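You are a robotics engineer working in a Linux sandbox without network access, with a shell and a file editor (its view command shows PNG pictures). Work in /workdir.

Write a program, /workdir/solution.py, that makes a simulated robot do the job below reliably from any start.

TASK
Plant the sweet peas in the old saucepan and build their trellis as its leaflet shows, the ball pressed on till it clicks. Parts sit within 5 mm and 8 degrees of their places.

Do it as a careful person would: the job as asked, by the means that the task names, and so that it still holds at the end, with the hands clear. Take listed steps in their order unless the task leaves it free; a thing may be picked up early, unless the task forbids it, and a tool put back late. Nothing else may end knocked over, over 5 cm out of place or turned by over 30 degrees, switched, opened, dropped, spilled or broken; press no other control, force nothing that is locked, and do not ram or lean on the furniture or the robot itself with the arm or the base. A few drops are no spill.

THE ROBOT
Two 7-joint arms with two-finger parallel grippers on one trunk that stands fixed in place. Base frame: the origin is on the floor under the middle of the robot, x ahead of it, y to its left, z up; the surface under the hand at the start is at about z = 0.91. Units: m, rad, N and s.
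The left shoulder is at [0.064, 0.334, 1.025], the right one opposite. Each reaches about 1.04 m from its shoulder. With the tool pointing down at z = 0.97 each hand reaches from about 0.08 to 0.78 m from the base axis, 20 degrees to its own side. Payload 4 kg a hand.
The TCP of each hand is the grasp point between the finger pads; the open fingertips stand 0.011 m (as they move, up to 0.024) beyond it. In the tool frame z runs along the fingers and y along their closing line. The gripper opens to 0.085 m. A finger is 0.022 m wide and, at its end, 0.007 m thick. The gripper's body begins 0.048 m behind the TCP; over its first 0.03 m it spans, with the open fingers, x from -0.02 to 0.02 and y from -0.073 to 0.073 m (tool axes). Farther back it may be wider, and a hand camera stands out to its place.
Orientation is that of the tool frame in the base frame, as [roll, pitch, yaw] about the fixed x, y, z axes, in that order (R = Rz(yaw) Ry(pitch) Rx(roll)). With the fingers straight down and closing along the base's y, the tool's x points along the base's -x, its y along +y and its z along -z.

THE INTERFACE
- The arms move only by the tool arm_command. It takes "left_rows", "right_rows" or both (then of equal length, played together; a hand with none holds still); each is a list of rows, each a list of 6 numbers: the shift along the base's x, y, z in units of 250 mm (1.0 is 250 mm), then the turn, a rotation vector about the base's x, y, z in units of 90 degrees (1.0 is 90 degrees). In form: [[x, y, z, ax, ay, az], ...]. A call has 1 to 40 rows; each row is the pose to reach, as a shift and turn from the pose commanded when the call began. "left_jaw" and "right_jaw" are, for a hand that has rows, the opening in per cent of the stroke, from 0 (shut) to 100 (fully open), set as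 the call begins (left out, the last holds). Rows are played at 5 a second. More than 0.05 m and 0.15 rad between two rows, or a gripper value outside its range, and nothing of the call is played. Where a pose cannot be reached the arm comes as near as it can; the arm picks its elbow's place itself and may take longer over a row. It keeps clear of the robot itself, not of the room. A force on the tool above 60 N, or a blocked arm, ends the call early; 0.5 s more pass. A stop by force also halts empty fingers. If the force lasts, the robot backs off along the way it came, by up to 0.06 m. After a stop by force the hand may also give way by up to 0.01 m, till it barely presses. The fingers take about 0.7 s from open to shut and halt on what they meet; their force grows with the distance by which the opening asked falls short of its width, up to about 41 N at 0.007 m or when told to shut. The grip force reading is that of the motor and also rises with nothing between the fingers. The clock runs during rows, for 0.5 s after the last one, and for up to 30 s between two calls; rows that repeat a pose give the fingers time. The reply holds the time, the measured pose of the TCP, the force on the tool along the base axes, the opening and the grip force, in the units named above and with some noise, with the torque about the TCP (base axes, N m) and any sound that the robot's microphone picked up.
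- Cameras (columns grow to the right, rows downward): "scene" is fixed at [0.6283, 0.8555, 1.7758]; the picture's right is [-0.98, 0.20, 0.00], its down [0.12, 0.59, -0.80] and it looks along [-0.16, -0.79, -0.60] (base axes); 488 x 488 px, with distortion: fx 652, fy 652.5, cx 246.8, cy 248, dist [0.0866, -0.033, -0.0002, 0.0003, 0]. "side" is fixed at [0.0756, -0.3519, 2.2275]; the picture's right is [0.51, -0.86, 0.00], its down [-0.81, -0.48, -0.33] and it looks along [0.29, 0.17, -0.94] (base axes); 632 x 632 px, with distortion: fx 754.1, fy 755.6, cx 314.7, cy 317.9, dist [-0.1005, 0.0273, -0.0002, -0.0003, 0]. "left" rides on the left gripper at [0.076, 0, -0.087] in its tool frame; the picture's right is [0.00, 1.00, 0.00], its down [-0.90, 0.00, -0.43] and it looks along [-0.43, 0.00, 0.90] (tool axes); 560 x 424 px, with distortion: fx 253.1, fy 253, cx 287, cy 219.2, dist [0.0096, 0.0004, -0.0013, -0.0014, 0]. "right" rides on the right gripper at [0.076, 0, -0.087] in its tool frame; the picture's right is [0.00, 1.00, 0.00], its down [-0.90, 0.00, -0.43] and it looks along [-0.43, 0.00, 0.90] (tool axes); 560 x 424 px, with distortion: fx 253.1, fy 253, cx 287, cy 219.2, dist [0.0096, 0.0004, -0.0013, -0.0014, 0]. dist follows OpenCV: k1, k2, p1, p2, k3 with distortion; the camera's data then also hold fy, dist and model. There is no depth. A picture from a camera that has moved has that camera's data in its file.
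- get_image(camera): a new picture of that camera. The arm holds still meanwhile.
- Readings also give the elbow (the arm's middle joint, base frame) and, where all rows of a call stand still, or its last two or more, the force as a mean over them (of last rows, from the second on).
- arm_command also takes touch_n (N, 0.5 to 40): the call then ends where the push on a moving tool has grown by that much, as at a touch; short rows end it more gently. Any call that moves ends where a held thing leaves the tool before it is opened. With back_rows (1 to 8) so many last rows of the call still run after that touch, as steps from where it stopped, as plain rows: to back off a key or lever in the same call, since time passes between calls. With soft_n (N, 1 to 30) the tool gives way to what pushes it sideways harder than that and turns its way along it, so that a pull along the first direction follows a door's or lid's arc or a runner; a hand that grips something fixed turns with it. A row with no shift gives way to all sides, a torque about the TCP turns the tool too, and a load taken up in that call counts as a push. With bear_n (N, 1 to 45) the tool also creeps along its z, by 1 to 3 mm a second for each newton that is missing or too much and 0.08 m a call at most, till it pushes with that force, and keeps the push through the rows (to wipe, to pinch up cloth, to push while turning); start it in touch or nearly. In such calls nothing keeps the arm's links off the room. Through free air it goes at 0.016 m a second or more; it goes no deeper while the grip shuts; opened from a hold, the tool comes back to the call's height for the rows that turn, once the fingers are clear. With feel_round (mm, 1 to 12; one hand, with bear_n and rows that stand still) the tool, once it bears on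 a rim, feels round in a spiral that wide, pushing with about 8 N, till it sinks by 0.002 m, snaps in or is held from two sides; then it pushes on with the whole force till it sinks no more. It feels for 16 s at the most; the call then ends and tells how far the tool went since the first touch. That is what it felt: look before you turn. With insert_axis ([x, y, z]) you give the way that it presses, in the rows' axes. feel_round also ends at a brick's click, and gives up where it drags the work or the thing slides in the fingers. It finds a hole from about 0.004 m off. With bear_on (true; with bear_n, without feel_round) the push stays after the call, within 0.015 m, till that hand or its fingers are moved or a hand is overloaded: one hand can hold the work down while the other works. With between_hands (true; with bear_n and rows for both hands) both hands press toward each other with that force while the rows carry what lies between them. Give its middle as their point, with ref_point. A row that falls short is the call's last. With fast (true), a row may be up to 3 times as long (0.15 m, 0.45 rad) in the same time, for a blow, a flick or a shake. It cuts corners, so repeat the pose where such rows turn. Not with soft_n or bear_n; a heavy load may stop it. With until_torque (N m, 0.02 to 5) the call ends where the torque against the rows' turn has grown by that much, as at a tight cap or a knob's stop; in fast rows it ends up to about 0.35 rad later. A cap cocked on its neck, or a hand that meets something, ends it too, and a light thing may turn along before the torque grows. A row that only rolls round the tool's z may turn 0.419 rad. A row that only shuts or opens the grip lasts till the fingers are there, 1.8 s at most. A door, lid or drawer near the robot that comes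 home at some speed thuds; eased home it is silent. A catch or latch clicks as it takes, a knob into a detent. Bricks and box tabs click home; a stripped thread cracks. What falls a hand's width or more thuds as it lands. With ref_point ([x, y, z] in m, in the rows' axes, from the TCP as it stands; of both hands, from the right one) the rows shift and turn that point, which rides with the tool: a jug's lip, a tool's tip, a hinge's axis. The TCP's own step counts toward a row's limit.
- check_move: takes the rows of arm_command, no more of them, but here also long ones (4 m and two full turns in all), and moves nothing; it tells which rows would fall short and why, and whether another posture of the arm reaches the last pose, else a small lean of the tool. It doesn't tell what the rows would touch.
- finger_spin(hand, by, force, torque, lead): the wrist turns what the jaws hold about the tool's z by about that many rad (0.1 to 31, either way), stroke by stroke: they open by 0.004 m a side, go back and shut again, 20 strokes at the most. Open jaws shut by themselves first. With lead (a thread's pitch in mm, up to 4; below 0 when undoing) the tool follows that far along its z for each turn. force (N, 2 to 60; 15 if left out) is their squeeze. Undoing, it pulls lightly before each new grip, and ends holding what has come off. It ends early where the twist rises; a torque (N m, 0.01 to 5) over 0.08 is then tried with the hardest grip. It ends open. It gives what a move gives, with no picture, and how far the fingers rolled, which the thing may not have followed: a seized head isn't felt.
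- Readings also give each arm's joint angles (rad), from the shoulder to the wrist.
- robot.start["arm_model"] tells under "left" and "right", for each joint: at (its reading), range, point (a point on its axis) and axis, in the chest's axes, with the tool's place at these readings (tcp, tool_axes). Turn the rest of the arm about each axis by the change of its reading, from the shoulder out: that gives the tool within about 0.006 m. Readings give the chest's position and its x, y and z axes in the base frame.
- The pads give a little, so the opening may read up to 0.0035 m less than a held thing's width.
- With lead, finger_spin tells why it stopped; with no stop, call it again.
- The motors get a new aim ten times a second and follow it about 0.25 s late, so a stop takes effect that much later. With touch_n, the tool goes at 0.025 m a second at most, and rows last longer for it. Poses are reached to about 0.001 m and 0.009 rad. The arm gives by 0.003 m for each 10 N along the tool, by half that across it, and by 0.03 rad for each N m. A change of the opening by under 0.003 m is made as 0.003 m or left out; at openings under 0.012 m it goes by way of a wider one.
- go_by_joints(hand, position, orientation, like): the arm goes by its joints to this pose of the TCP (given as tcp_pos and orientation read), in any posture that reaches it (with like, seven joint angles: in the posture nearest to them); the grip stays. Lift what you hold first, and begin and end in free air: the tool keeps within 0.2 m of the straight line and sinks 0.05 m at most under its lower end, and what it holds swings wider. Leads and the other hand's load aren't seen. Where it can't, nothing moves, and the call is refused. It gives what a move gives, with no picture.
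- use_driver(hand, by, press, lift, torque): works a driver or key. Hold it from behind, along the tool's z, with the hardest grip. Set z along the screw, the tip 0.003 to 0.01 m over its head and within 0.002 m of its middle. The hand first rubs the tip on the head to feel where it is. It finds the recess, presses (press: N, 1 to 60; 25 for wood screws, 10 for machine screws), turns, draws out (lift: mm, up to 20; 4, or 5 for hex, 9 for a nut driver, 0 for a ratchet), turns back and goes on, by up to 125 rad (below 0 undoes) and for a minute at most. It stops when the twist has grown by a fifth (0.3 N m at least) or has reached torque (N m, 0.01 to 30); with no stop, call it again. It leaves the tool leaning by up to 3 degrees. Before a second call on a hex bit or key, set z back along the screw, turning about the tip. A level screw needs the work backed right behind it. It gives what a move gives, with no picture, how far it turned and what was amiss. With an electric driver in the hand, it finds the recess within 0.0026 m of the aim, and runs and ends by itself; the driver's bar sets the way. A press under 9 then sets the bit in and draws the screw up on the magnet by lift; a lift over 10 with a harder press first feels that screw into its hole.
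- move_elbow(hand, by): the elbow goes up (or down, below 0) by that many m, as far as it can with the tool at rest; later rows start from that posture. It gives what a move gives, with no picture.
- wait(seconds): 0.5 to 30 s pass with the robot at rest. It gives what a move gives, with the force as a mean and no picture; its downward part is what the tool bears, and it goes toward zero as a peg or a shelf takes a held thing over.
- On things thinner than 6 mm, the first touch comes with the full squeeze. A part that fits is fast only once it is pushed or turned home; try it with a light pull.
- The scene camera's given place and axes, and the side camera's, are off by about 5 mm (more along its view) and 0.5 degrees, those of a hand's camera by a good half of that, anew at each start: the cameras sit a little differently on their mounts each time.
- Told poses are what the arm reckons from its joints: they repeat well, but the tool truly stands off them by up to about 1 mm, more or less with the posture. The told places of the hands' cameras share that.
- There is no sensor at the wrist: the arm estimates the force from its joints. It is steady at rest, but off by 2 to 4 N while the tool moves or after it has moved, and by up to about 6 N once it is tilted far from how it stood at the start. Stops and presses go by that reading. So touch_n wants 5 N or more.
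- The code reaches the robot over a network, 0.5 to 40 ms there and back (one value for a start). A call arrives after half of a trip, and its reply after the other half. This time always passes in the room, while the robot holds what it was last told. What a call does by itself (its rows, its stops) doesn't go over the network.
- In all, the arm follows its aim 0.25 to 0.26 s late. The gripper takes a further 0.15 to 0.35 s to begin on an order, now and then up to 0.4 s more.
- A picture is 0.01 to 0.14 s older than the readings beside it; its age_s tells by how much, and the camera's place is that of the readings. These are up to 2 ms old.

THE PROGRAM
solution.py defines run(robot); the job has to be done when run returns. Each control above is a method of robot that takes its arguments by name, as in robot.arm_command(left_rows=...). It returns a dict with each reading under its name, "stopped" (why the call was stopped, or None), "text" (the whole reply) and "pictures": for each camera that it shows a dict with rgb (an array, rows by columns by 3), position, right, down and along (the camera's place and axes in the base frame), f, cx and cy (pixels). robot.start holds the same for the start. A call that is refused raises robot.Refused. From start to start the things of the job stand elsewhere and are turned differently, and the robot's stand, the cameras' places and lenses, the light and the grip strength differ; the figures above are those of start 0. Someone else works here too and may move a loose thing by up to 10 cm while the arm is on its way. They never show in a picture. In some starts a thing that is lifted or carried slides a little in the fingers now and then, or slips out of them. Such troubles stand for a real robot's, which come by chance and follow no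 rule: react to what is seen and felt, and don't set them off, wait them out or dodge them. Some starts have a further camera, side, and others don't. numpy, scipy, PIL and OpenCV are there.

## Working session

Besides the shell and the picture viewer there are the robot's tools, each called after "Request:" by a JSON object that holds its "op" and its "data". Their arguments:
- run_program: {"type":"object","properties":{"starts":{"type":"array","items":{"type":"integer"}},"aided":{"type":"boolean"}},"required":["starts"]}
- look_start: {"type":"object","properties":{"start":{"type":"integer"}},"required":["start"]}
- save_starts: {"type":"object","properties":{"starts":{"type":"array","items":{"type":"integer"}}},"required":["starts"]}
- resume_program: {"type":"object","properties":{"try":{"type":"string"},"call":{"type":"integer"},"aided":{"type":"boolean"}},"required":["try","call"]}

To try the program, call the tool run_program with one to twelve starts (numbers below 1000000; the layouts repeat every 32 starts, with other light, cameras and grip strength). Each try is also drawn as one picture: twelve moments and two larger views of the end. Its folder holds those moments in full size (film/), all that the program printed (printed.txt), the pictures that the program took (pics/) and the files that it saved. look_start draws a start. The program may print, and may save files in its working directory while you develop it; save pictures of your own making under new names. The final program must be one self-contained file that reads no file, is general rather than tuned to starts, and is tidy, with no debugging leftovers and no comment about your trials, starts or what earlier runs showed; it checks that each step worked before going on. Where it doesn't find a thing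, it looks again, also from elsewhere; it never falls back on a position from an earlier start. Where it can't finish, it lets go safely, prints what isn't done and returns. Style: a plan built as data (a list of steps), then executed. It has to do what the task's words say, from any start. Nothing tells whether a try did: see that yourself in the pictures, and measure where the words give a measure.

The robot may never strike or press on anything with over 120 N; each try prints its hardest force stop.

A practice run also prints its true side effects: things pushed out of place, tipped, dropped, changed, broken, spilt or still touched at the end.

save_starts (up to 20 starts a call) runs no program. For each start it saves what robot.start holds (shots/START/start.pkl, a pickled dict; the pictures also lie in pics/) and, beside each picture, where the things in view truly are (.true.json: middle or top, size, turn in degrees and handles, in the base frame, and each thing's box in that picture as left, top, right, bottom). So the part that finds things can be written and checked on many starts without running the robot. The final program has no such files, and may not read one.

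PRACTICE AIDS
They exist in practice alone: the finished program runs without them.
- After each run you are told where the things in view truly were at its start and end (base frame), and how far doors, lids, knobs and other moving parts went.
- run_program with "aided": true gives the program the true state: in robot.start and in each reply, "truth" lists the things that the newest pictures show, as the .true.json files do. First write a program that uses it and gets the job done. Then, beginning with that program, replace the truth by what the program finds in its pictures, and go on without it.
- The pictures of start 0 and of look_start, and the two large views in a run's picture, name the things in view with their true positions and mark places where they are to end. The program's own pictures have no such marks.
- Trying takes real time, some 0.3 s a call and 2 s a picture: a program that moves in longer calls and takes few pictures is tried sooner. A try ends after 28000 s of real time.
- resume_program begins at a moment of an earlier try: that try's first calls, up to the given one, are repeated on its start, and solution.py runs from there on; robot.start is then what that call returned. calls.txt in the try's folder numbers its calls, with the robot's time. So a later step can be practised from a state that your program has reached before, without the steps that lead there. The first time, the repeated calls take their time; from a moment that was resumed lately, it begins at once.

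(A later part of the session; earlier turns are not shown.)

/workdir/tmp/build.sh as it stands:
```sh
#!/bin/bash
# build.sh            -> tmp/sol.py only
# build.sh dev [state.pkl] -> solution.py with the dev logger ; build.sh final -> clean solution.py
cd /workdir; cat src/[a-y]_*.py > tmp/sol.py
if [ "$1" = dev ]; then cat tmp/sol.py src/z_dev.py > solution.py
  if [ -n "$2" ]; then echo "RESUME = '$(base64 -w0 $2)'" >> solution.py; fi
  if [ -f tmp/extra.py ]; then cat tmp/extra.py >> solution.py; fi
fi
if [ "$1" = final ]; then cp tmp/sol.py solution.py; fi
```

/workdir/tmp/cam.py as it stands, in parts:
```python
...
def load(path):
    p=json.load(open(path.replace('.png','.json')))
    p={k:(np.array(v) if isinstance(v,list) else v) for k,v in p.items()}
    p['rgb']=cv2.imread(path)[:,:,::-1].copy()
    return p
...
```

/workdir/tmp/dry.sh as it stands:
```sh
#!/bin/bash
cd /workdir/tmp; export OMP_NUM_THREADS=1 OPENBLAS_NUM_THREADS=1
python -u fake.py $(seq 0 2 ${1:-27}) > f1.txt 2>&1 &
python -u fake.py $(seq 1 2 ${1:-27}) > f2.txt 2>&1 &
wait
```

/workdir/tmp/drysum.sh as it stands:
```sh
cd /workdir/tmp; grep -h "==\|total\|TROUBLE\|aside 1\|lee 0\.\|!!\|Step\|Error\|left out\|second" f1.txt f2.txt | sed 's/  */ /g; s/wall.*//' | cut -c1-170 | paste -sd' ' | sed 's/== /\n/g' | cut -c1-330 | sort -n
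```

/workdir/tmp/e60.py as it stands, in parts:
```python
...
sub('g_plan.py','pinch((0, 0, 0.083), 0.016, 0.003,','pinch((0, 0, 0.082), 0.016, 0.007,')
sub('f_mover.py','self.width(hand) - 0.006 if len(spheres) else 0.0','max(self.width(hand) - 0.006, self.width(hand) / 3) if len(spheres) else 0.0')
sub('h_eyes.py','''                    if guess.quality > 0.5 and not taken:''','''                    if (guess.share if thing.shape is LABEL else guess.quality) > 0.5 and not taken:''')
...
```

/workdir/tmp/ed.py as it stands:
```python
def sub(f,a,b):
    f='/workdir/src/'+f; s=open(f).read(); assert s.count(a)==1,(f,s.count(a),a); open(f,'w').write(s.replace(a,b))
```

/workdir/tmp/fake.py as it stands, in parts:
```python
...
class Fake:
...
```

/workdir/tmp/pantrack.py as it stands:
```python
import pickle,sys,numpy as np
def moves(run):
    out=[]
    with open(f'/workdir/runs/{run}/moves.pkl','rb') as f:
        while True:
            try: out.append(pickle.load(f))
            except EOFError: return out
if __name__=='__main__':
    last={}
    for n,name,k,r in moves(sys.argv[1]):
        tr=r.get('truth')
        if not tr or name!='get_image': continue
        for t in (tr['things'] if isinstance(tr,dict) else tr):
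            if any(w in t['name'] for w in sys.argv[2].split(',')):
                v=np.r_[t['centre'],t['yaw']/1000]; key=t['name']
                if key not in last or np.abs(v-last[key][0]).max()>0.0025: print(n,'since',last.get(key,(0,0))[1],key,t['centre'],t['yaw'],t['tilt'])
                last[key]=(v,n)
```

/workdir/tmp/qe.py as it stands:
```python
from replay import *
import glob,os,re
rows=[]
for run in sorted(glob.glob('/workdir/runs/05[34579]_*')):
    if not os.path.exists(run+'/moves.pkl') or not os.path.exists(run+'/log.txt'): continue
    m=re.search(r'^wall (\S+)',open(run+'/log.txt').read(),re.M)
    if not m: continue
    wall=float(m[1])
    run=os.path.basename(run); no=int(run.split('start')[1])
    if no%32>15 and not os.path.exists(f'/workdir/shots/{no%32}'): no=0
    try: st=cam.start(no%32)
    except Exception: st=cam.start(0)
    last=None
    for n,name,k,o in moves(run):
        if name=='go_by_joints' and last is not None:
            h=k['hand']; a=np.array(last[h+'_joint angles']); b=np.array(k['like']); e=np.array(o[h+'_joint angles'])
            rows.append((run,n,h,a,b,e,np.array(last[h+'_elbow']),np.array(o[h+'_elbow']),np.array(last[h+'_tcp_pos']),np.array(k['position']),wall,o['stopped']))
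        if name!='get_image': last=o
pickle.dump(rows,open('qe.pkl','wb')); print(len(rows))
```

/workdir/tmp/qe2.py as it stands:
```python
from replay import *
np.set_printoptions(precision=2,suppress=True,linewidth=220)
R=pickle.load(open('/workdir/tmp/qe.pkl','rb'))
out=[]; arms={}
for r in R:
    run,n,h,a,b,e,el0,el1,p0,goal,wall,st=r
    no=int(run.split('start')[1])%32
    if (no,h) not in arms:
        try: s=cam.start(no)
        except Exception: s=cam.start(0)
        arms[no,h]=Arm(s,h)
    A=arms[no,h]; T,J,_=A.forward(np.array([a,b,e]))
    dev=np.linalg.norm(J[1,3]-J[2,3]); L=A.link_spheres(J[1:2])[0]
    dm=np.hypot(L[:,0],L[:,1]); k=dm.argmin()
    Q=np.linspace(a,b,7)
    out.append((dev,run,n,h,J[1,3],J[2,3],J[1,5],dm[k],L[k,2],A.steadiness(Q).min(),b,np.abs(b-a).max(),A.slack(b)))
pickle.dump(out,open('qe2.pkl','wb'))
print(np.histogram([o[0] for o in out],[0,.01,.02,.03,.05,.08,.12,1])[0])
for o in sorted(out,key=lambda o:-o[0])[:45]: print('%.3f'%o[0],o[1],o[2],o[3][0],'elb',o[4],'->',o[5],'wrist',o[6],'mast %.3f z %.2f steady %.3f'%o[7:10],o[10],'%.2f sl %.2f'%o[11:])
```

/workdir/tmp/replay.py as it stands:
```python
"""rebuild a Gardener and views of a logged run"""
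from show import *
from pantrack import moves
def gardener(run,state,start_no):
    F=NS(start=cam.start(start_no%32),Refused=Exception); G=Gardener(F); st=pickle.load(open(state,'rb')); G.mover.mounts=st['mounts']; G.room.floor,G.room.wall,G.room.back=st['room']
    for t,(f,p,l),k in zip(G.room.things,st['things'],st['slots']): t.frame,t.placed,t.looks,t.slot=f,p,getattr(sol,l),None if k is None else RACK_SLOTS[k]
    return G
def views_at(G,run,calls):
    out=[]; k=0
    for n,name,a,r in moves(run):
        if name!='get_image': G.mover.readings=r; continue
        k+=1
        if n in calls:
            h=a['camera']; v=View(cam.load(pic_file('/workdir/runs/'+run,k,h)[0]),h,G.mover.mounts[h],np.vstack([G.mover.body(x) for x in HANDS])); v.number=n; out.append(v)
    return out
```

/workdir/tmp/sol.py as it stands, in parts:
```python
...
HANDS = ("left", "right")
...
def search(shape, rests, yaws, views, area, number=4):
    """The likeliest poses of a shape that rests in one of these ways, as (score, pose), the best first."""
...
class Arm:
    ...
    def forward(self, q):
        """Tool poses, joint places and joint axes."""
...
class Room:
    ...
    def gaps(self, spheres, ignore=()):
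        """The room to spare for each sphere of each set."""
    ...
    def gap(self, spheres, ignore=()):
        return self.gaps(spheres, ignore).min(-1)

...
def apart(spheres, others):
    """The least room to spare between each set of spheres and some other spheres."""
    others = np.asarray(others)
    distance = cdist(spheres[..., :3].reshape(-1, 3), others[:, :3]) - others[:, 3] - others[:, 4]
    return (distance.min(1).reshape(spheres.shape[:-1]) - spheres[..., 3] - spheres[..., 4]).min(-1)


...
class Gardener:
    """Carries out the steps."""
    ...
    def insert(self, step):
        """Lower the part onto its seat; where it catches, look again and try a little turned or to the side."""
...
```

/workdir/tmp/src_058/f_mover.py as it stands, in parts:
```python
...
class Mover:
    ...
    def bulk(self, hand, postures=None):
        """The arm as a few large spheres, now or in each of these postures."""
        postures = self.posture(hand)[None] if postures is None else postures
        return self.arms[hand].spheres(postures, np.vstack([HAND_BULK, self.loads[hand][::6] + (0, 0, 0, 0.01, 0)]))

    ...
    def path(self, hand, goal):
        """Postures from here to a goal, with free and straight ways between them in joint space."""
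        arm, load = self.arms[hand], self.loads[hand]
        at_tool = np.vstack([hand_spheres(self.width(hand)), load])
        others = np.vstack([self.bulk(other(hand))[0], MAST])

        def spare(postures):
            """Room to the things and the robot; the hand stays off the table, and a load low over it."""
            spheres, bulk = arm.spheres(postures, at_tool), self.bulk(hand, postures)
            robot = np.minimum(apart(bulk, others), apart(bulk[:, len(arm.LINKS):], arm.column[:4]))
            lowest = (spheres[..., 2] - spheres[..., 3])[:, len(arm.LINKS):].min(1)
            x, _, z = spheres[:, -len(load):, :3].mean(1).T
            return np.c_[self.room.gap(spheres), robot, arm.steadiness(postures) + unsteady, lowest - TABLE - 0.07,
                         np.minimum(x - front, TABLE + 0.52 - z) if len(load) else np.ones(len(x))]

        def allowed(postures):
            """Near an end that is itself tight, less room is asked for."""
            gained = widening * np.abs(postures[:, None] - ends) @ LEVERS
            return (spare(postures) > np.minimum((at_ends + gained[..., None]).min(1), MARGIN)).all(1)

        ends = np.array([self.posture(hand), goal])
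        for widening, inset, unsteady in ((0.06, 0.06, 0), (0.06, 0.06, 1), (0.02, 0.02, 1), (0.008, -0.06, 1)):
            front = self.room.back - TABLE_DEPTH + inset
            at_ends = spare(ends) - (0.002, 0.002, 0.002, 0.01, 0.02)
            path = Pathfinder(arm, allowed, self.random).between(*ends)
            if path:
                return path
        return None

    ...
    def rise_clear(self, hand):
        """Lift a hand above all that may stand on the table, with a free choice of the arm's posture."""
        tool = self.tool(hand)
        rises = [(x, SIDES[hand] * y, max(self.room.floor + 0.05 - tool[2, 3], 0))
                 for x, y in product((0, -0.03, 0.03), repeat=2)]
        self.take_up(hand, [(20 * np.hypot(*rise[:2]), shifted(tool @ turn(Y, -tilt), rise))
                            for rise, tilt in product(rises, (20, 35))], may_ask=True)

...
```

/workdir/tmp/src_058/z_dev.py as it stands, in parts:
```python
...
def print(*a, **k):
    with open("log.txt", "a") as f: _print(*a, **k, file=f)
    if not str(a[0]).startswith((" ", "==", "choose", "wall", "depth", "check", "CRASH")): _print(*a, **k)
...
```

```bash
cd /workdir/tmp; sed -i "s#runs/05\[34579\]_\*#runs/0[56][34579]_*#" qe.py; python qe.py; python qe2.py >/dev/null; python - <<'E'
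from replay import *
np.set_printoptions(precision=2,suppress=True,linewidth=220)
R=pickle.load(open('qe.pkl','rb')); O=pickle.load(open('qe2.pkl','rb'))
for r,o in zip(R,O):
    if r[1]<=9 and r[2]=='right' and (o[0]>0.015 or r[6][1]-r[10]<0.085): print(r[0][4:],r[1],'a',r[3],'b-a',r[4]-r[3],'e-b',r[5]-r[4],'el %.3f -> %.3f (%.3f)'%(r[6][1]-r[10],r[7][1]-r[10],o[4][1]-o[5][1]+r[7][1]-r[10]))
E
```

```text
9666
start384 4 a [ 1.4  -0.22  0.74  1.39  0.16  1.92  2.52] b-a [-0.25  0.13 -0.15 -0.14 -0.06 -0.11 -0.01] e-b [-0.03  0.01 -0.02 -0.   -0.01  0.    0.01] el 0.078 -> 0.133 (0.131)
start402 6 a [ 1.41 -0.24  0.72  1.33  0.17  1.98  2.51] b-a [-0.73  0.12 -0.5   0.03  0.28 -0.13  0.12] e-b [-0.   -0.    0.    0.   -0.01 -0.    0.  ] el 0.071 -> 0.131 (0.131)
start417 6 a [ 1.67 -0.37  1.02  1.31  0.35  2.    2.61] b-a [-0.21  0.12 -0.11 -0.01 -0.08 -0.09 -0.06] e-b [-0.03  0.01 -0.01 -0.   -0.01 -0.    0.01] el 0.073 -> 0.124 (0.119)
start81 4 a [-0.83  0.29 -1.47  1.32  0.3   1.78  2.57] b-a [ 0.12 -0.09  0.2  -0.07 -0.05 -0.01  0.05] e-b [ 0.01 -0.01  0.02 -0.   -0.    0.    0.  ] el 0.077 -> 0.112 (0.110)
start82 7 a [ 2.09 -0.3   1.44  1.38  0.31  1.79  2.56] b-a [-0.42  0.13 -0.32 -0.12 -0.07 -0.09  0.02] e-b [-0.04  0.02 -0.01 -0.   -0.03 -0.    0.03] el 0.070 -> 0.109 (0.103)
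start86 5 a [-1.21  0.19 -1.69  1.35  0.21  1.81  2.7 ] b-a [-0.61 -0.03 -0.5  -0.06 -0.04 -0.05  0.11] e-b [ 0.15  0.03  0.07  0.    0.05  0.01 -0.06] el 0.092 -> 0.093 (0.110)
start86 7 a [-2.21  0.17 -2.59  1.22  0.2   1.73  2.85] b-a [-0.25  0.02 -0.19  0.13 -0.03 -0.1   0.02] e-b [ 0.19  0.01  0.12 -0.    0.05  0.   -0.06] el 0.124 -> 0.115 (0.132)
start453 5 a [ 1.44 -0.22  0.76  1.31  0.16  1.98  2.52] b-a [-0.1   0.06 -0.08 -0.01 -0.03 -0.07 -0.02] e-b [ 0.  0.  0. -0. -0.  0.  0.] el 0.082 -> 0.106 (0.106)
start454 4 a [-0.9   0.3  -1.54  1.33  0.31  1.78  2.57] b-a [-0.24 -0.07 -0.19 -0.03 -0.01 -0.02  0.04] e-b [ 0.01  0.01 -0.   -0.    0.01  0.01 -0.01] el 0.067 -> 0.078 (0.080)
start454 5 a [-1.13  0.24 -1.73  1.3   0.31  1.77  2.6 ] b-a [-0.26 -0.08 -0.19 -0.03 -0.02 -0.03  0.05] e-b [ 0.09  0.04  0.01  0.    0.06  0.01 -0.07] el 0.078 -> 0.088 (0.105)
start457 6 a [ 1.4  -0.21  0.75  1.36  0.15  1.93  2.53] b-a [-0.28  0.09 -0.17 -0.07  0.03 -0.09 -0.09] e-b [-0.04  0.   -0.03 -0.   -0.   -0.    0.01] el 0.084 -> 0.125 (0.123)
start461 4 a [ 1.37 -0.23  0.71  1.32  0.16  1.99  2.53] b-a [-0.49  0.08 -0.39 -0.   -0.06 -0.14  0.17] e-b [-0.02  0.   -0.01 -0.   -0.    0.   -0.  ] el 0.077 -> 0.119 (0.117)
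start463 6 a [-1.4   0.36 -1.98  1.46  0.34  1.81  2.62] b-a [-0.38 -0.04 -0.32 -0.04 -0.03 -0.02  0.11] e-b [ 0.12  0.05  0.01  0.    0.06  0.02 -0.09] el 0.072 -> 0.070 (0.092)
start463 7 a [-1.66  0.38 -2.29  1.42  0.37  1.82  2.65] b-a [-0.49 -0.08 -0.34 -0.05 -0.09 -0.04  0.2 ] e-b [ 0.17  0.02  0.07 -0.    0.05  0.02 -0.08] el 0.070 -> 0.106 (0.127)
start463 8 a [-1.98  0.32 -2.55  1.37  0.34  1.8   2.77] b-a [-0.24  0.01 -0.09  0.04 -0.04 -0.11  0.04] e-b [ 0.17  0.03  0.06 -0.    0.06  0.03 -0.08] el 0.106 -> 0.097 (0.120)
start187 6 a [-1.03  0.33 -1.68  1.37  0.34  1.8   2.56] b-a [-0.53 -0.05 -0.43 -0.01 -0.03 -0.07  0.1 ] e-b [ 0.1   0.04  0.01 -0.    0.06  0.02 -0.07] el 0.099 -> 0.090 (0.108)
start187 7 a [-1.46  0.32 -2.1   1.35  0.36  1.75  2.58] b-a [-0.64 -0.1  -0.45 -0.01 -0.09 -0.1   0.17] e-b [ 0.16  0.02  0.09 -0.    0.05  0.02 -0.05] el 0.090 -> 0.134 (0.150)
start480 4 a [ 1.14  0.29  1.78  1.39 -0.29  1.8  -2.56] b-a [ 0.42  0.05  0.67 -0.03 -0.2  -0.02  0.13] e-b [ 0.09 -0.03  0.02 -0.01  0.05 -0.02 -0.05] el 0.277 -> 0.300 (0.312)
start481 4 a [-1.36  0.35 -1.94  1.45  0.34  1.81  2.62] b-a [-0.4  -0.01 -0.34 -0.02 -0.01 -0.06  0.08] e-b [ 0.12  0.04  0.02 -0.    0.05  0.02 -0.08] el 0.078 -> 0.068 (0.089)
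start481 5 a [-1.65  0.38 -2.26  1.43  0.38  1.77  2.62] b-a [-0.52 -0.06 -0.36 -0.02 -0.07 -0.08  0.16] e-b [ 0.16  0.02  0.06 -0.    0.06  0.03 -0.08] el 0.068 -> 0.098 (0.119)
start483 6 a [-1.29  0.37 -1.92  1.44  0.36  1.82  2.58] b-a [-0.3  -0.01 -0.3  -0.02  0.02 -0.05  0.04] e-b [ 0.09  0.04 -0.   -0.    0.05  0.03 -0.07] el 0.123 -> 0.107 (0.124)
start483 7 a [-1.5   0.41 -2.22  1.42  0.44  1.8   2.54] b-a [-0.39 -0.05 -0.29 -0.02 -0.02 -0.07  0.1 ] e-b [ 0.13  0.03  0.03 -0.    0.06  0.03 -0.07] el 0.107 -> 0.120 (0.138)
start28 6 a [ 2.1  -0.3   1.46  1.38  0.31  1.78  2.57] b-a [-0.29  0.09 -0.28 -0.04  0.    0.01  0.05] e-b [ 0.02 -0.02  0.    0.    0.01  0.   -0.02] el 0.070 -> 0.083 (0.089)
start28 7 a [ 1.83 -0.23  1.18  1.34  0.32  1.8   2.59] b-a [-0.31  0.1  -0.28 -0.04 -0.01  0.    0.06] e-b [-0.06  0.01 -0.04  0.   -0.01 -0.01  0.01] el 0.083 -> 0.122 (0.120)
start28 6 a [ 2.1  -0.3   1.46  1.38  0.31  1.78  2.57] b-a [-0.29  0.09 -0.28 -0.04  0.    0.01  0.05] e-b [ 0.03 -0.02  0.01 -0.    0.01  0.01 -0.02] el 0.070 -> 0.083 (0.088)
start28 7 a [ 1.84 -0.23  1.19  1.33  0.32  1.8   2.59] b-a [-0.32  0.1  -0.3  -0.04 -0.01 -0.    0.07] e-b [-0.06  0.01 -0.03 -0.   -0.02 -0.    0.02] el 0.083 -> 0.122 (0.119)
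start525 6 a [-1.17  0.23 -1.64  1.39  0.24  1.76  2.71] b-a [-0.59 -0.04 -0.5  -0.07 -0.03  0.02  0.06] e-b [ 0.14  0.04  0.05 -0.    0.05  0.01 -0.07] el 0.082 -> 0.078 (0.098)
start525 7 a [-1.62  0.23 -2.08  1.32  0.26  1.8   2.7 ] b-a [-0.78 -0.11 -0.62  0.01 -0.08 -0.14  0.19] e-b [ 0.18  0.01  0.14 -0.01  0.03  0.01 -0.03] el 0.078 -> 0.138 (0.148)
start525 8 a [-2.22  0.13 -2.57  1.33  0.21  1.66  2.86] b-a [-0.31  0.08 -0.25  0.04 -0.04 -0.02  0.04] e-b [ 0.19  0.01  0.13 -0.    0.05  0.01 -0.05] el 0.138 -> 0.116 (0.133)
start82 7 a [ 2.09 -0.3   1.44  1.38  0.31  1.79  2.56] b-a [-0.42  0.13 -0.32 -0.12 -0.07 -0.09  0.02] e-b [-0.05  0.01 -0.02  0.   -0.02 -0.01  0.02] el 0.070 -> 0.108 (0.103)
```

```bash
cd /workdir/tmp && cat > first.py <<'E'
from fake import *
from pantrack import moves
import glob,os,re
np.set_printoptions(precision=3,suppress=True,linewidth=200)
sol.print=lambda *a:None
out=[]
for run in sorted(glob.glob('/workdir/runs/0[56][3457]_*')):
    if not os.path.exists(run+'/moves.pkl'): continue
    wall=float(re.search(r'^wall (\S+)',open(run+'/log.txt').read(),re.M)[1]); run=os.path.basename(run); no=int(run.split('start')[1])%32
    o=next(iter(moves(run)))[3]
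    if 'right_elbow' not in o: print('no readings'); o=[m for m in moves(run) if 'right_elbow' in m[3]][0][3]
    F=Fake(no); F.r.update(o); F.start=dict(F.r); G=Gardener(F); G.room.wall=wall; old=F.go_by_joints; seq=[]; A=F.arms['right']
    el=lambda q:A.forward(np.array(q)[None])[1][0,3,1]-wall
    def g(hand,position,orientation,like):
        if hand=='right': seq.append(el(like))
        return old(hand,position,orientation,like)
    F.go_by_joints=g; t=time.time(); e0=el(o['right_joint angles'])
    try:
        for h in HANDS: G.mover.rise_clear(h)
    except Trouble as e: print(run,'TROUBLE',e)
    out.append((min(seq),run,e0,np.array(seq),time.time()-t,F.t))
for r in sorted(out,key=lambda r:r[0])[:9]: print(r[1],'%.3f'%r[2],r[3],'cpu %.1f sim %.0f'%r[4:])
print(len(out),'cpu max %.1f'%max(r[4] for r in out),'sim mean %.1f max %.1f'%(np.mean([r[5] for r in out]),max(r[5] for r in out)))
E
export OMP_NUM_THREADS=1 OPENBLAS_NUM_THREADS=1; bash build.sh; python first.py 2>&1 | uniq -c | tail -14
python - <<'E'
import sys; sys.path.insert(0,'/workdir/tmp')
from ed import sub
sub('f_mover.py','''            robot = np.minimum(apart(bulk, others), apart(bulk[:, len(arm.LINKS):], arm.column[:4]))
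''','''            gaps = np.minimum.reduceat(self.room.gaps(spheres), (0, len(arm.LINKS)), 1)    # the arm's and the hand's
            robot = np.minimum(apart(bulk, others), apart(bulk[:, len(arm.LINKS):], arm.column[:4]))
''')
sub('f_mover.py','np.c_[self.room.gap(spheres), robot, arm.steadiness','np.c_[gaps, robot, arm.steadiness')
sub('f_mover.py','(0.002, 0.002, 0.002, 0.01, 0.02)','(0.002, 0.002, 0.002, 0.002, 0.01, 0.02)')
E
bash build.sh; python first.py 2>&1 | uniq -c | tail -14
```

```text
     60 no readings
      1 055_start454 0.067 [0.084 0.114 0.117 0.133] cpu 0.3 sim 9
      1 055_start463 0.072 [0.088 0.122 0.121] cpu 0.2 sim 7
      1 057_start481 0.079 [0.088 0.119] cpu 0.2 sim 6
      1 063_start82 0.070 [0.089 0.124 0.111] cpu 0.4 sim 10
      1 054_start82 0.070 [0.089 0.124 0.111] cpu 0.4 sim 10
      1 063_start534 0.111 [0.102 0.114] cpu 0.2 sim 5
      1 054_start86 0.086 [0.103 0.11  0.137 0.132] cpu 0.3 sim 9
      1 055_start453 0.082 [0.105 0.123 0.121 0.151] cpu 0.3 sim 9
      1 063_start542 0.112 [0.12  0.107 0.112] cpu 0.3 sim 6
      1 60 cpu max 0.5 sim mean 6.6 max 9.9
     60 no readings
      1 053_start417 0.074 [0.095 0.115 0.148 0.138] cpu 0.3 sim 9
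      1 053_start384 0.078 [0.104 0.13  0.127 0.149] cpu 0.3 sim 8
      1 057_start481 0.079 [0.107 0.126 0.119] cpu 0.2 sim 7
      1 053_start407 0.085 [0.132 0.113 0.108 0.147 0.152] cpu 0.3 sim 10
      1 063_start28 0.070 [0.108 0.126 0.11 ] cpu 0.3 sim 9
      1 055_start452 0.095 [0.108 0.116 0.154 0.153] cpu 0.3 sim 9
      1 057_start482 0.104 [0.118 0.108 0.127 0.128] cpu 0.3 sim 8
      1 055_start460 0.112 [0.122 0.109 0.112 0.111] cpu 0.3 sim 7
      1 057_start184 0.090 [0.139 0.117 0.109 0.152] cpu 0.3 sim 9
      1 60 cpu max 0.4 sim mean 6.7 max 10.9
```

```bash
cd /workdir && bash tmp/build.sh dev && (nohup bash -c "bash tmp/dry.sh 31; bash tmp/drysum.sh > tmp/dry_new2.txt" >/dev/null 2>&1 &) ; sleep 1
```

```text
(no output)
```

Request:
{"op": "run_program", "data": {"starts": [481,463,454,86,187,417,384,547,552,553,554,573], "aided": true}}

```text
start 481: the program ran to its end; ended at 635 s after 450 calls; force stops 0; side effects: none; picture: runs/064_start481/film.png
truly, at the start (base frame, m): old red saucepan middle [0.509, -0.08, 0.962], turned -91.0 degrees; white trellis hoop middle [0.411, -0.407, 0.918], turned 79.0 degrees; sweet pea seedling middle [0.357, -0.07, 0.951], turned -90.0 degrees; blue trellis hoop middle [0.629, 0.061, 0.918], turned -92.0 degrees; sweet pea seedling middle [0.338, -0.134, 0.951], turned -82.0 degrees; beaded cane middle [0.569, -0.445, 1.06], turned -87.0 degrees; sweet pea label middle [0.572, -0.494, 0.962], turned -87.0 degrees; sweet pea seedling middle [0.362, -0.271, 0.951], turned -3.0 degrees; beaded cane middle [0.566, -0.395, 1.06], turned -87.0 degrees; beaded cane middle [0.564, -0.345, 1.06], turned -87.0 degrees; green trellis dome middle [0.472, 0.115, 0.948], turned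 -86.0 degrees; yellow ball finial middle [0.455, -0.285, 0.925], turned 39.0 degrees; cane rack middle [0.567, -0.42, 0.93], turned -87.0 degrees
truly, at the end (base frame, m): old red saucepan middle [0.509, -0.08, 0.962], turned -91.0 degrees; white trellis hoop middle [0.508, -0.147, 1.156], turned 150.0 degrees; sweet pea seedling middle [0.529, -0.111, 0.991], turned -106.0 degrees; blue trellis hoop middle [0.505, -0.149, 1.083], turned 151.0 degrees; sweet pea seedling middle [0.527, -0.18, 0.991], turned -99.0 degrees; beaded cane middle [0.476, -0.201, 1.07], turned -61.0 degrees; sweet pea label middle [0.444, -0.18, 0.997], turned -90.0 degrees; sweet pea seedling middle [0.467, -0.146, 0.991], turned 10.0 degrees; beaded cane middle [0.477, -0.09, 1.07], turned -44.0 degrees; beaded cane middle [0.573, -0.146, 1.07], turned -62.0 degrees; green trellis dome middle [0.525, -0.145, 1.237], turned -90.0 degrees; yellow ball finial middle [0.509, -0.145, 1.283], turned -177.0 degrees; trellis leaflet middle [0.816, -0.11, 1.043], turned -90.0 degrees; small pink saucer middle [0.652, 0.28, 0.919], turned -90.0 degrees
All steps are done.

start 463: the program ran to its end; ended at 596 s after 437 calls; force stops 0; side effects: none; picture: runs/064_start463/film.png
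truly, at the start (base frame, m): old red saucepan middle [0.476, -0.077, 0.962], turned -91.0 degrees; white trellis hoop middle [0.34, -0.435, 0.918], turned -164.0 degrees; sweet pea seedling middle [0.293, -0.07, 0.951], turned -93.0 degrees; blue trellis hoop middle [0.529, 0.117, 0.918], turned -103.0 degrees; sweet pea seedling middle [0.331, -0.273, 0.951], turned -63.0 degrees; beaded cane middle [0.554, -0.423, 1.06], turned -121.0 degrees; sweet pea label middle [0.528, -0.466, 0.962], turned -121.0 degrees; sweet pea seedling middle [0.614, -0.214, 0.951], turned -168.0 degrees; beaded cane middle [0.579, -0.38, 1.06], turned -121.0 degrees; beaded cane middle [0.605, -0.337, 1.06], turned -121.0 degrees; green trellis dome middle [0.347, 0.06, 0.948], turned -95.0 degrees; yellow ball finial middle [0.265, -0.288, 0.925], turned -99.0 degrees; cane rack middle [0.567, -0.401, 0.93], turned -121.0 degrees; trellis leaflet middle [0.766, -0.11, 1.043], turned -90.0 degrees; small pink saucer middle [0.602, 0.28, 0.919], turned -90.0 degrees; bare succulent middle [0.722, 0.22, 0.945], turned -90.0 degrees
truly, at the end (base frame, m): old red saucepan middle [0.476, -0.077, 0.962], turned -91.0 degrees; white trellis hoop middle [0.477, -0.142, 1.156], turned -91.0 degrees; sweet pea seedling middle [0.436, -0.142, 0.991], turned -123.0 degrees; blue trellis hoop middle [0.476, -0.144, 1.083], turned -90.0 degrees; sweet pea seedling middle [0.494, -0.177, 0.991], turned -45.0 degrees; beaded cane middle [0.442, -0.197, 1.07], turned -90.0 degrees; sweet pea label middle [0.41, -0.178, 0.997], turned -91.0 degrees; sweet pea seedling middle [0.495, -0.108, 0.991], turned -151.0 degrees; beaded cane middle [0.444, -0.087, 1.07], turned -75.0 degrees; beaded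 cane middle [0.539, -0.143, 1.07], turned -92.0 degrees; green trellis dome middle [0.49, -0.142, 1.237], turned -91.0 degrees; yellow ball finial middle [0.474, -0.142, 1.283], turned -142.0 degrees
All steps are done.

start 454: the program ran to its end; ended at 680 s after 482 calls; force stops 0; side effects: none; picture: runs/064_start454/film.png
truly, at the start (base frame, m): old red saucepan middle [0.521, -0.037, 0.962], turned -88.0 degrees; white trellis hoop middle [0.435, -0.335, 0.918], turned -87.0 degrees; sweet pea seedling middle [0.357, -0.02, 0.951], turned -90.0 degrees; blue trellis hoop middle [0.604, 0.101, 0.918], turned -105.0 degrees; sweet pea seedling middle [0.677, -0.155, 0.951], turned -80.0 degrees; beaded cane middle [0.581, -0.374, 1.06], turned -94.0 degrees; sweet pea label middle [0.578, -0.424, 0.962], turned -94.0 degrees; sweet pea seedling middle [0.382, -0.104, 0.951], turned 51.0 degrees; beaded cane middle [0.585, -0.324, 1.06], turned -94.0 degrees; beaded cane middle [0.588, -0.274, 1.06], turned -94.0 degrees; green trellis dome middle [0.428, 0.161, 0.948], turned -74.0 degrees; yellow ball finial middle [0.358, -0.451, 0.925], turned 19.0 degrees; cane rack middle [0.583, -0.349, 0.93], turned -94.0 degrees
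truly, at the end (base frame, m): old red saucepan middle [0.521, -0.037, 0.962], turned -88.0 degrees; white trellis hoop middle [0.522, -0.104, 1.156], turned 152.0 degrees; sweet pea seedling middle [0.485, -0.105, 0.991], turned -116.0 degrees; blue trellis hoop middle [0.525, -0.102, 1.083], turned -87.0 degrees; sweet pea seedling middle [0.544, -0.135, 0.991], turned -59.0 degrees; beaded cane middle [0.493, -0.159, 1.07], turned -88.0 degrees; sweet pea label middle [0.462, -0.14, 0.998], turned -89.0 degrees; sweet pea seedling middle [0.542, -0.066, 0.991], turned 47.0 degrees; beaded cane middle [0.49, -0.048, 1.07], turned -43.0 degrees; beaded cane middle [0.587, -0.1, 1.07], turned -72.0 degrees; green trellis dome middle [0.54, -0.102, 1.237], turned -88.0 degrees; yellow ball finial middle [0.524, -0.102, 1.283], turned 161.0 degrees; trellis leaflet middle [0.816, -0.06, 1.043], turned -90.0 degrees
All steps are done.

start 86: the program ran to its end; ended at 617 s after 444 calls; force stops 0; side effects: none; picture: runs/064_start86/film.png
truly, at the start (base frame, m): old red saucepan middle [0.452, -0.025, 0.962], turned -90.0 degrees; white trellis hoop middle [0.329, -0.388, 0.918], turned 78.0 degrees; sweet pea seedling middle [0.291, -0.191, 0.951], turned 169.0 degrees; blue trellis hoop middle [0.511, 0.092, 0.918], turned -83.0 degrees; sweet pea seedling middle [0.369, -0.245, 0.951], turned 92.0 degrees; beaded cane middle [0.494, -0.384, 1.06], turned -101.0 degrees; sweet pea label middle [0.484, -0.433, 0.962], turned -102.0 degrees; sweet pea seedling middle [0.626, -0.24, 0.951], turned -31.0 degrees; beaded cane middle [0.504, -0.335, 1.06], turned -101.0 degrees; beaded cane middle [0.514, -0.286, 1.06], turned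 -101.0 degrees; green trellis dome middle [0.345, 0.145, 0.948], turned -92.0 degrees; yellow ball finial middle [0.296, -0.078, 0.925], turned -13.0 degrees; cane rack middle [0.499, -0.36, 0.93], turned -102.0 degrees; trellis leaflet middle [0.766, -0.06, 1.043], turned -90.0 degrees
truly, at the end (base frame, m): old red saucepan middle [0.452, -0.025, 0.962], turned -90.0 degrees; white trellis hoop middle [0.451, -0.092, 1.156], turned 150.0 degrees; sweet pea seedling middle [0.471, -0.125, 0.991], turned -161.0 degrees; blue trellis hoop middle [0.456, -0.09, 1.083], turned -90.0 degrees; sweet pea seedling middle [0.471, -0.055, 0.991], turned 111.0 degrees; beaded cane middle [0.42, -0.145, 1.07], turned -75.0 degrees; sweet pea label middle [0.388, -0.126, 0.997], turned -91.0 degrees; sweet pea seedling middle [0.412, -0.09, 0.991], turned 0.0 degrees; beaded cane middle [0.42, -0.035, 1.07], turned -60.0 degrees; beaded cane middle [0.516, -0.09, 1.07], turned -74.0 degrees; green trellis dome middle [0.468, -0.089, 1.237], turned -90.0 degrees; yellow ball finial middle [0.452, -0.089, 1.283], turned -134.0 degrees
Step 'stand cane 2 in its ferrule': the cane 2 has slid in the fingers.
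Step 'slide on the white hoop': the white hoop has slid in the fingers.
All steps are done.

start 187: the program ran to its end; ended at 666 s after 479 calls; force stops 0; side effects: none; picture: runs/064_start187/film.png
truly, at the start (base frame, m): old red saucepan middle [0.502, -0.075, 0.962], turned -90.0 degrees; white trellis hoop middle [0.41, -0.477, 0.918], turned 15.0 degrees; sweet pea seedling middle [0.409, -0.276, 0.951], turned -149.0 degrees; blue trellis hoop middle [0.619, 0.04, 0.918], turned -99.0 degrees; sweet pea seedling middle [0.343, -0.117, 0.951], turned -129.0 degrees; beaded cane middle [0.584, -0.377, 1.06], turned -114.0 degrees; sweet pea label middle [0.564, -0.423, 0.962], turned -114.0 degrees; sweet pea seedling middle [0.326, -0.236, 0.951], turned -51.0 degrees; beaded cane middle [0.604, -0.332, 1.06], turned -114.0 degrees; beaded cane middle [0.624, -0.286, 1.06], turned -114.0 degrees; green trellis dome middle [0.442, 0.104, 0.948], turned -77.0 degrees; yellow ball finial middle [0.405, -0.341, 0.925], turned -24.0 degrees; cane rack middle [0.594, -0.354, 0.93], turned -114.0 degrees; small pink saucer middle [0.652, 0.28, 0.919], turned -90.0 degrees; trellis leaflet middle [0.816, -0.11, 1.043], turned -90.0 degrees; bare succulent middle [0.772, 0.22, 0.945], turned -90.0 degrees
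truly, at the end (base frame, m): old red saucepan middle [0.502, -0.075, 0.962], turned -90.0 degrees; white trellis hoop middle [0.501, -0.142, 1.156], turned 150.0 degrees; sweet pea seedling middle [0.522, -0.175, 0.991], turned -149.0 degrees; blue trellis hoop middle [0.506, -0.139, 1.083], turned -90.0 degrees; sweet pea seedling middle [0.523, -0.105, 0.991], turned -142.0 degrees; beaded cane middle [0.47, -0.195, 1.07], turned -90.0 degrees; sweet pea label middle [0.438, -0.176, 0.997], turned -90.0 degrees; sweet pea seedling middle [0.462, -0.14, 0.991], turned -52.0 degrees; beaded cane middle [0.47, -0.085, 1.07], turned -75.0 degrees; beaded cane middle [0.566, -0.14, 1.07], turned -91.0 degrees; green trellis dome middle [0.518, -0.14, 1.237], turned -90.0 degrees; yellow ball finial middle [0.502, -0.14, 1.283], turned -135.0 degrees; trellis leaflet middle [0.816, -0.11, 1.043], turned -90.0 degrees
Step 'stand cane 2 in its ferrule': the cane 2 has slid in the fingers.
Step 'stand cane 2 in its ferrule': the cane 2 has slid in the fingers.
Step 'stand cane 2 in its ferrule': the cane 2 has slid in the fingers.
Step 'stand cane 2 in its ferrule': the cane 2 has slid in the fingers.
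The dome is not where it was; looking for it.
All steps are done.

start 417: the program ran to its end; ended at 625 s after 456 calls; force stops 0; side effects: none; picture: runs/064_start417/film.png
truly, at the start (base frame, m): old red saucepan middle [0.509, -0.08, 0.962], turned -91.0 degrees; white trellis hoop middle [0.411, -0.407, 0.918], turned 79.0 degrees; sweet pea seedling middle [0.357, -0.07, 0.951], turned -90.0 degrees; blue trellis hoop middle [0.629, 0.061, 0.918], turned -92.0 degrees; sweet pea seedling middle [0.338, -0.134, 0.951], turned -82.0 degrees; beaded cane middle [0.569, -0.445, 1.06], turned -87.0 degrees; sweet pea label middle [0.572, -0.494, 0.962], turned -87.0 degrees; sweet pea seedling middle [0.362, -0.271, 0.951], turned -3.0 degrees; beaded cane middle [0.566, -0.395, 1.06], turned -87.0 degrees; beaded cane middle [0.564, -0.345, 1.06], turned -87.0 degrees; green trellis dome middle [0.472, 0.115, 0.948], turned -86.0 degrees; yellow ball finial middle [0.455, -0.285, 0.925], turned 39.0 degrees; cane rack middle [0.567, -0.42, 0.93], turned -87.0 degrees; trellis leaflet middle [0.816, -0.11, 1.043], turned -90.0 degrees; small pink saucer middle [0.652, 0.28, 0.919], turned -90.0 degrees
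truly, at the end (base frame, m): old red saucepan middle [0.509, -0.08, 0.962], turned -91.0 degrees; white trellis hoop middle [0.508, -0.148, 1.156], turned 149.0 degrees; sweet pea seedling middle [0.53, -0.111, 0.991], turned -116.0 degrees; blue trellis hoop middle [0.506, -0.149, 1.083], turned 149.0 degrees; sweet pea seedling middle [0.529, -0.178, 0.991], turned -109.0 degrees; beaded cane middle [0.476, -0.201, 1.07], turned -61.0 degrees; sweet pea label middle [0.445, -0.181, 0.998], turned -90.0 degrees; sweet pea seedling middle [0.47, -0.146, 0.991], turned 4.0 degrees; beaded cane middle [0.478, -0.09, 1.07], turned -45.0 degrees; beaded cane middle [0.573, -0.146, 1.07], turned -61.0 degrees; green trellis dome middle [0.525, -0.145, 1.237], turned -90.0 degrees; yellow ball finial middle [0.509, -0.145, 1.283], turned -175.0 degrees; trellis leaflet middle [0.816, -0.11, 1.043], turned -90.0 degrees
Step 'plant seedling 3': the seedling 1 has slid in the fingers.
All steps are done.

start 384: the program ran to its end; ended at 650 s after 439 calls; force stops 0; side effects: none; picture: runs/064_start384/film.png
truly, at the start (base frame, m): old red saucepan middle [0.496, -0.034, 0.962], turned -85.0 degrees; white trellis hoop middle [0.315, -0.343, 0.918], turned 177.0 degrees; sweet pea seedling middle [0.304, -0.021, 0.951], turned -93.0 degrees; blue trellis hoop middle [0.561, 0.131, 0.918], turned -73.0 degrees; sweet pea seedling middle [0.334, -0.111, 0.951], turned -55.0 degrees; beaded cane middle [0.477, -0.391, 1.06], turned -77.0 degrees; sweet pea label middle [0.487, -0.44, 0.962], turned -78.0 degrees; sweet pea seedling middle [0.33, -0.203, 0.951], turned -175.0 degrees; beaded cane middle [0.466, -0.342, 1.06], turned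 -77.0 degrees; beaded cane middle [0.455, -0.293, 1.06], turned -77.0 degrees; green trellis dome middle [0.34, 0.119, 0.948], turned -83.0 degrees; yellow ball finial middle [0.265, -0.224, 0.925], turned -154.0 degrees; cane rack middle [0.471, -0.366, 0.93], turned -78.0 degrees; trellis leaflet middle [0.766, -0.06, 1.043], turned -90.0 degrees; small pink saucer middle [0.602, 0.33, 0.919], turned -90.0 degrees
truly, at the end (base frame, m): old red saucepan middle [0.496, -0.034, 0.962], turned -85.0 degrees; white trellis hoop middle [0.504, -0.099, 1.156], turned -86.0 degrees; sweet pea seedling middle [0.462, -0.103, 0.991], turned -116.0 degrees; blue trellis hoop middle [0.503, -0.099, 1.083], turned -84.0 degrees; sweet pea seedling middle [0.518, -0.062, 0.991], turned -72.0 degrees; beaded cane middle [0.474, -0.157, 1.07], turned -56.0 degrees; sweet pea label middle [0.441, -0.14, 0.997], turned -82.0 degrees; sweet pea seedling middle [0.525, -0.13, 0.991], turned -167.0 degrees; beaded cane middle [0.465, -0.047, 1.07], turned -24.0 degrees; beaded cane middle [0.565, -0.094, 1.07], turned -41.0 degrees; green trellis dome middle [0.494, -0.114, 1.237], turned 154.0 degrees; yellow ball finial middle [0.501, -0.1, 1.283], turned -138.0 degrees
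All steps are done.

start 547: the program ran to its end; ended at 608 s after 432 calls; force stops 0; side effects: none; picture: runs/064_start547/film.png
truly, at the start (base frame, m): old red saucepan middle [0.502, -0.125, 0.962], turned -90.0 degrees; white trellis hoop middle [0.422, -0.47, 0.918], turned -4.0 degrees; sweet pea seedling middle [0.351, -0.118, 0.951], turned -86.0 degrees; blue trellis hoop middle [0.61, -0.015, 0.918], turned -85.0 degrees; sweet pea seedling middle [0.327, -0.217, 0.951], turned -157.0 degrees; beaded cane middle [0.592, -0.47, 1.06], turned -69.0 degrees; sweet pea label middle [0.61, -0.516, 0.962], turned -69.0 degrees; sweet pea seedling middle [0.36, -0.3, 0.951], turned -1.0 degrees; beaded cane middle [0.575, -0.423, 1.06], turned -69.0 degrees; beaded cane middle [0.557, -0.376, 1.06], turned -69.0 degrees; green trellis dome middle [0.447, 0.062, 0.948], turned -81.0 degrees; yellow ball finial middle [0.471, -0.323, 0.925], turned -20.0 degrees; cane rack middle [0.583, -0.446, 0.93], turned -69.0 degrees; trellis leaflet middle [0.816, -0.16, 1.043], turned -90.0 degrees; small pink saucer middle [0.652, 0.23, 0.919], turned -90.0 degrees
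truly, at the end (base frame, m): old red saucepan middle [0.502, -0.125, 0.962], turned -90.0 degrees; white trellis hoop middle [0.501, -0.193, 1.156], turned 150.0 degrees; sweet pea seedling middle [0.521, -0.156, 0.991], turned -107.0 degrees; blue trellis hoop middle [0.505, -0.192, 1.083], turned -89.0 degrees; sweet pea seedling middle [0.522, -0.226, 0.991], turned -171.0 degrees; beaded cane middle [0.47, -0.246, 1.07], turned -45.0 degrees; sweet pea label middle [0.437, -0.227, 0.998], turned -90.0 degrees; sweet pea seedling middle [0.463, -0.19, 0.991], turned 10.0 degrees; beaded cane middle [0.47, -0.135, 1.07], turned -29.0 degrees; beaded cane middle [0.566, -0.19, 1.07], turned -47.0 degrees; green trellis dome middle [0.517, -0.19, 1.237], turned -90.0 degrees; yellow ball finial middle [0.501, -0.19, 1.283], turned -106.0 degrees
All steps are done.

start 552: the program ran to its end; ended at 641 s after 450 calls; force stops 0; side effects: none; picture: runs/064_start552/film.png
truly, at the start (base frame, m): old red saucepan middle [0.502, -0.025, 0.962], turned -90.0 degrees; white trellis hoop middle [0.407, -0.335, 0.918], turned 80.0 degrees; sweet pea seedling middle [0.357, -0.02, 0.951], turned -90.0 degrees; blue trellis hoop middle [0.568, 0.167, 0.918], turned -67.0 degrees; sweet pea seedling middle [0.345, -0.165, 0.951], turned -44.0 degrees; beaded cane middle [0.596, -0.355, 1.06], turned -86.0 degrees; sweet pea label middle [0.599, -0.404, 0.962], turned -86.0 degrees; sweet pea seedling middle [0.639, -0.152, 0.951], turned 47.0 degrees; beaded cane middle [0.593, -0.305, 1.06], turned -86.0 degrees; beaded cane middle [0.589, -0.255, 1.06], turned -86.0 degrees; green trellis dome middle [0.4, 0.087, 0.948], turned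 -89.0 degrees; yellow ball finial middle [0.354, -0.097, 0.925], turned -170.0 degrees; cane rack middle [0.594, -0.33, 0.93], turned -86.0 degrees
truly, at the end (base frame, m): old red saucepan middle [0.502, -0.025, 0.962], turned -90.0 degrees; white trellis hoop middle [0.501, -0.092, 1.156], turned 150.0 degrees; sweet pea seedling middle [0.523, -0.126, 0.991], turned -114.0 degrees; blue trellis hoop middle [0.504, -0.091, 1.083], turned -90.0 degrees; sweet pea seedling middle [0.462, -0.09, 0.991], turned -44.0 degrees; beaded cane middle [0.47, -0.146, 1.07], turned -74.0 degrees; sweet pea label middle [0.438, -0.125, 0.997], turned -92.0 degrees; sweet pea seedling middle [0.523, -0.055, 0.991], turned 62.0 degrees; beaded cane middle [0.47, -0.035, 1.07], turned -45.0 degrees; beaded cane middle [0.566, -0.09, 1.07], turned -61.0 degrees; green trellis dome middle [0.518, -0.09, 1.237], turned -90.0 degrees; yellow ball finial middle [0.502, -0.09, 1.283], turned -152.0 degrees; cane rack middle [0.594, -0.329, 0.93], turned -86.0 degrees
All steps are done.

start 553: the program ran to its end; ended at 624 s after 444 calls; force stops 0; side effects: none; picture: runs/064_start553/film.png
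truly, at the start (base frame, m): old red saucepan middle [0.552, -0.028, 0.962], turned -93.0 degrees; white trellis hoop middle [0.4, -0.377, 0.918], turned 38.0 degrees; sweet pea seedling middle [0.342, -0.021, 0.951], turned -107.0 degrees; blue trellis hoop middle [0.603, 0.167, 0.918], turned -90.0 degrees; sweet pea seedling middle [0.373, -0.201, 0.951], turned 26.0 degrees; beaded cane middle [0.582, -0.371, 1.06], turned -82.0 degrees; sweet pea label middle [0.588, -0.42, 0.962], turned -82.0 degrees; sweet pea seedling middle [0.359, -0.115, 0.951], turned 103.0 degrees; beaded cane middle [0.575, -0.321, 1.06], turned -82.0 degrees; beaded cane middle [0.568, -0.272, 1.06], turned -82.0 degrees; green trellis dome middle [0.401, 0.137, 0.948], turned -86.0 degrees; yellow ball finial middle [0.441, -0.236, 0.925], turned 34.0 degrees; cane rack middle [0.578, -0.346, 0.93], turned -82.0 degrees
truly, at the end (base frame, m): old red saucepan middle [0.552, -0.028, 0.962], turned -93.0 degrees; white trellis hoop middle [0.547, -0.095, 1.156], turned 147.0 degrees; sweet pea seedling middle [0.509, -0.091, 0.991], turned -121.0 degrees; blue trellis hoop middle [0.549, -0.094, 1.083], turned -92.0 degrees; sweet pea seedling middle [0.567, -0.128, 0.991], turned 22.0 degrees; beaded cane middle [0.513, -0.147, 1.07], turned -48.0 degrees; sweet pea label middle [0.483, -0.127, 0.997], turned -95.0 degrees; sweet pea seedling middle [0.57, -0.059, 0.991], turned 99.0 degrees; beaded cane middle [0.519, -0.036, 1.07], turned -49.0 degrees; beaded cane middle [0.612, -0.097, 1.07], turned -49.0 degrees; green trellis dome middle [0.564, -0.094, 1.237], turned -93.0 degrees; yellow ball finial middle [0.548, -0.093, 1.283], turned -167.0 degrees
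All steps are done.

start 554: the program ran to its end; ended at 622 s after 447 calls; force stops 0; side effects: none; picture: runs/064_start554/film.png
truly, at the start (base frame, m): old red saucepan middle [0.502, -0.125, 0.962], turned -90.0 degrees; white trellis hoop middle [0.414, -0.44, 0.918], turned -90.0 degrees; sweet pea seedling middle [0.652, -0.218, 0.951], turned 3.0 degrees; blue trellis hoop middle [0.612, 0.031, 0.918], turned -85.0 degrees; sweet pea seedling middle [0.346, -0.241, 0.951], turned -6.0 degrees; beaded cane middle [0.588, -0.471, 1.06], turned -102.0 degrees; sweet pea label middle [0.577, -0.52, 0.962], turned -102.0 degrees; sweet pea seedling middle [0.355, -0.327, 0.951], turned 26.0 degrees; beaded cane middle [0.598, -0.422, 1.06], turned -102.0 degrees; beaded cane middle [0.609, -0.374, 1.06], turned -102.0 degrees; green trellis dome middle [0.393, 0.021, 0.948], turned -90.0 degrees; yellow ball finial middle [0.491, -0.556, 0.925], turned 23.0 degrees; cane rack middle [0.593, -0.447, 0.93], turned -102.0 degrees
truly, at the end (base frame, m): old red saucepan middle [0.502, -0.125, 0.962], turned -90.0 degrees; white trellis hoop middle [0.501, -0.188, 1.156], turned 30.0 degrees; sweet pea seedling middle [0.522, -0.155, 0.991], turned 20.0 degrees; blue trellis hoop middle [0.504, -0.191, 1.083], turned -89.0 degrees; sweet pea seedling middle [0.521, -0.223, 0.991], turned -19.0 degrees; beaded cane middle [0.47, -0.246, 1.07], turned -75.0 degrees; sweet pea label middle [0.439, -0.226, 0.998], turned -90.0 degrees; sweet pea seedling middle [0.463, -0.191, 0.991], turned 44.0 degrees; beaded cane middle [0.47, -0.135, 1.07], turned -73.0 degrees; beaded cane middle [0.566, -0.19, 1.07], turned -75.0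 degrees; green trellis dome middle [0.518, -0.19, 1.237], turned -90.0 degrees; yellow ball finial middle [0.502, -0.19, 1.283], turned 149.0 degrees; trellis leaflet middle [0.813, -0.161, 1.043], turned -90.0 degrees
All steps are done.

start 573: the program ran to its end; ended at 668 s after 455 calls; force stops 0; side effects: none; picture: runs/064_start573/film.png
truly, at the start (base frame, m): old red saucepan middle [0.452, -0.025, 0.962], turned -90.0 degrees; white trellis hoop middle [0.332, -0.352, 0.918], turned -121.0 degrees; sweet pea seedling middle [0.465, -0.241, 0.951], turned -7.0 degrees; blue trellis hoop middle [0.554, 0.144, 0.918], turned -122.0 degrees; sweet pea seedling middle [0.31, -0.061, 0.951], turned -104.0 degrees; beaded cane middle [0.561, -0.349, 1.06], turned -89.0 degrees; sweet pea label middle [0.562, -0.399, 0.962], turned -89.0 degrees; sweet pea seedling middle [0.316, -0.212, 0.951], turned 135.0 degrees; beaded cane middle [0.56, -0.299, 1.06], turned -89.0 degrees; beaded cane middle [0.559, -0.249, 1.06], turned -89.0 degrees; green trellis dome middle [0.339, 0.123, 0.948], turned -86.0 degrees; yellow ball finial middle [0.586, -0.162, 0.925], turned -96.0 degrees; cane rack middle [0.561, -0.324, 0.93], turned -89.0 degrees; small pink saucer middle [0.602, 0.33, 0.919], turned -90.0 degrees
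truly, at the end (base frame, m): old red saucepan middle [0.452, -0.025, 0.962], turned -90.0 degrees; white trellis hoop middle [0.451, -0.092, 1.156], turned 150.0 degrees; sweet pea seedling middle [0.471, -0.124, 0.991], turned 13.0 degrees; blue trellis hoop middle [0.449, -0.093, 1.083], turned 150.0 degrees; sweet pea seedling middle [0.473, -0.055, 0.991], turned -120.0 degrees; beaded cane middle [0.42, -0.146, 1.07], turned -76.0 degrees; sweet pea label middle [0.388, -0.125, 0.998], turned -90.0 degrees; sweet pea seedling middle [0.412, -0.089, 0.991], turned 150.0 degrees; beaded cane middle [0.42, -0.035, 1.07], turned -45.0 degrees; beaded cane middle [0.516, -0.09, 1.07], turned -74.0 degrees; green trellis dome middle [0.444, -0.103, 1.237], turned 150.0 degrees; yellow ball finial middle [0.452, -0.09, 1.283], turned -155.0 degrees
Step 'slide on the white hoop': the white hoop has slid in the fingers.
All steps are done.
```

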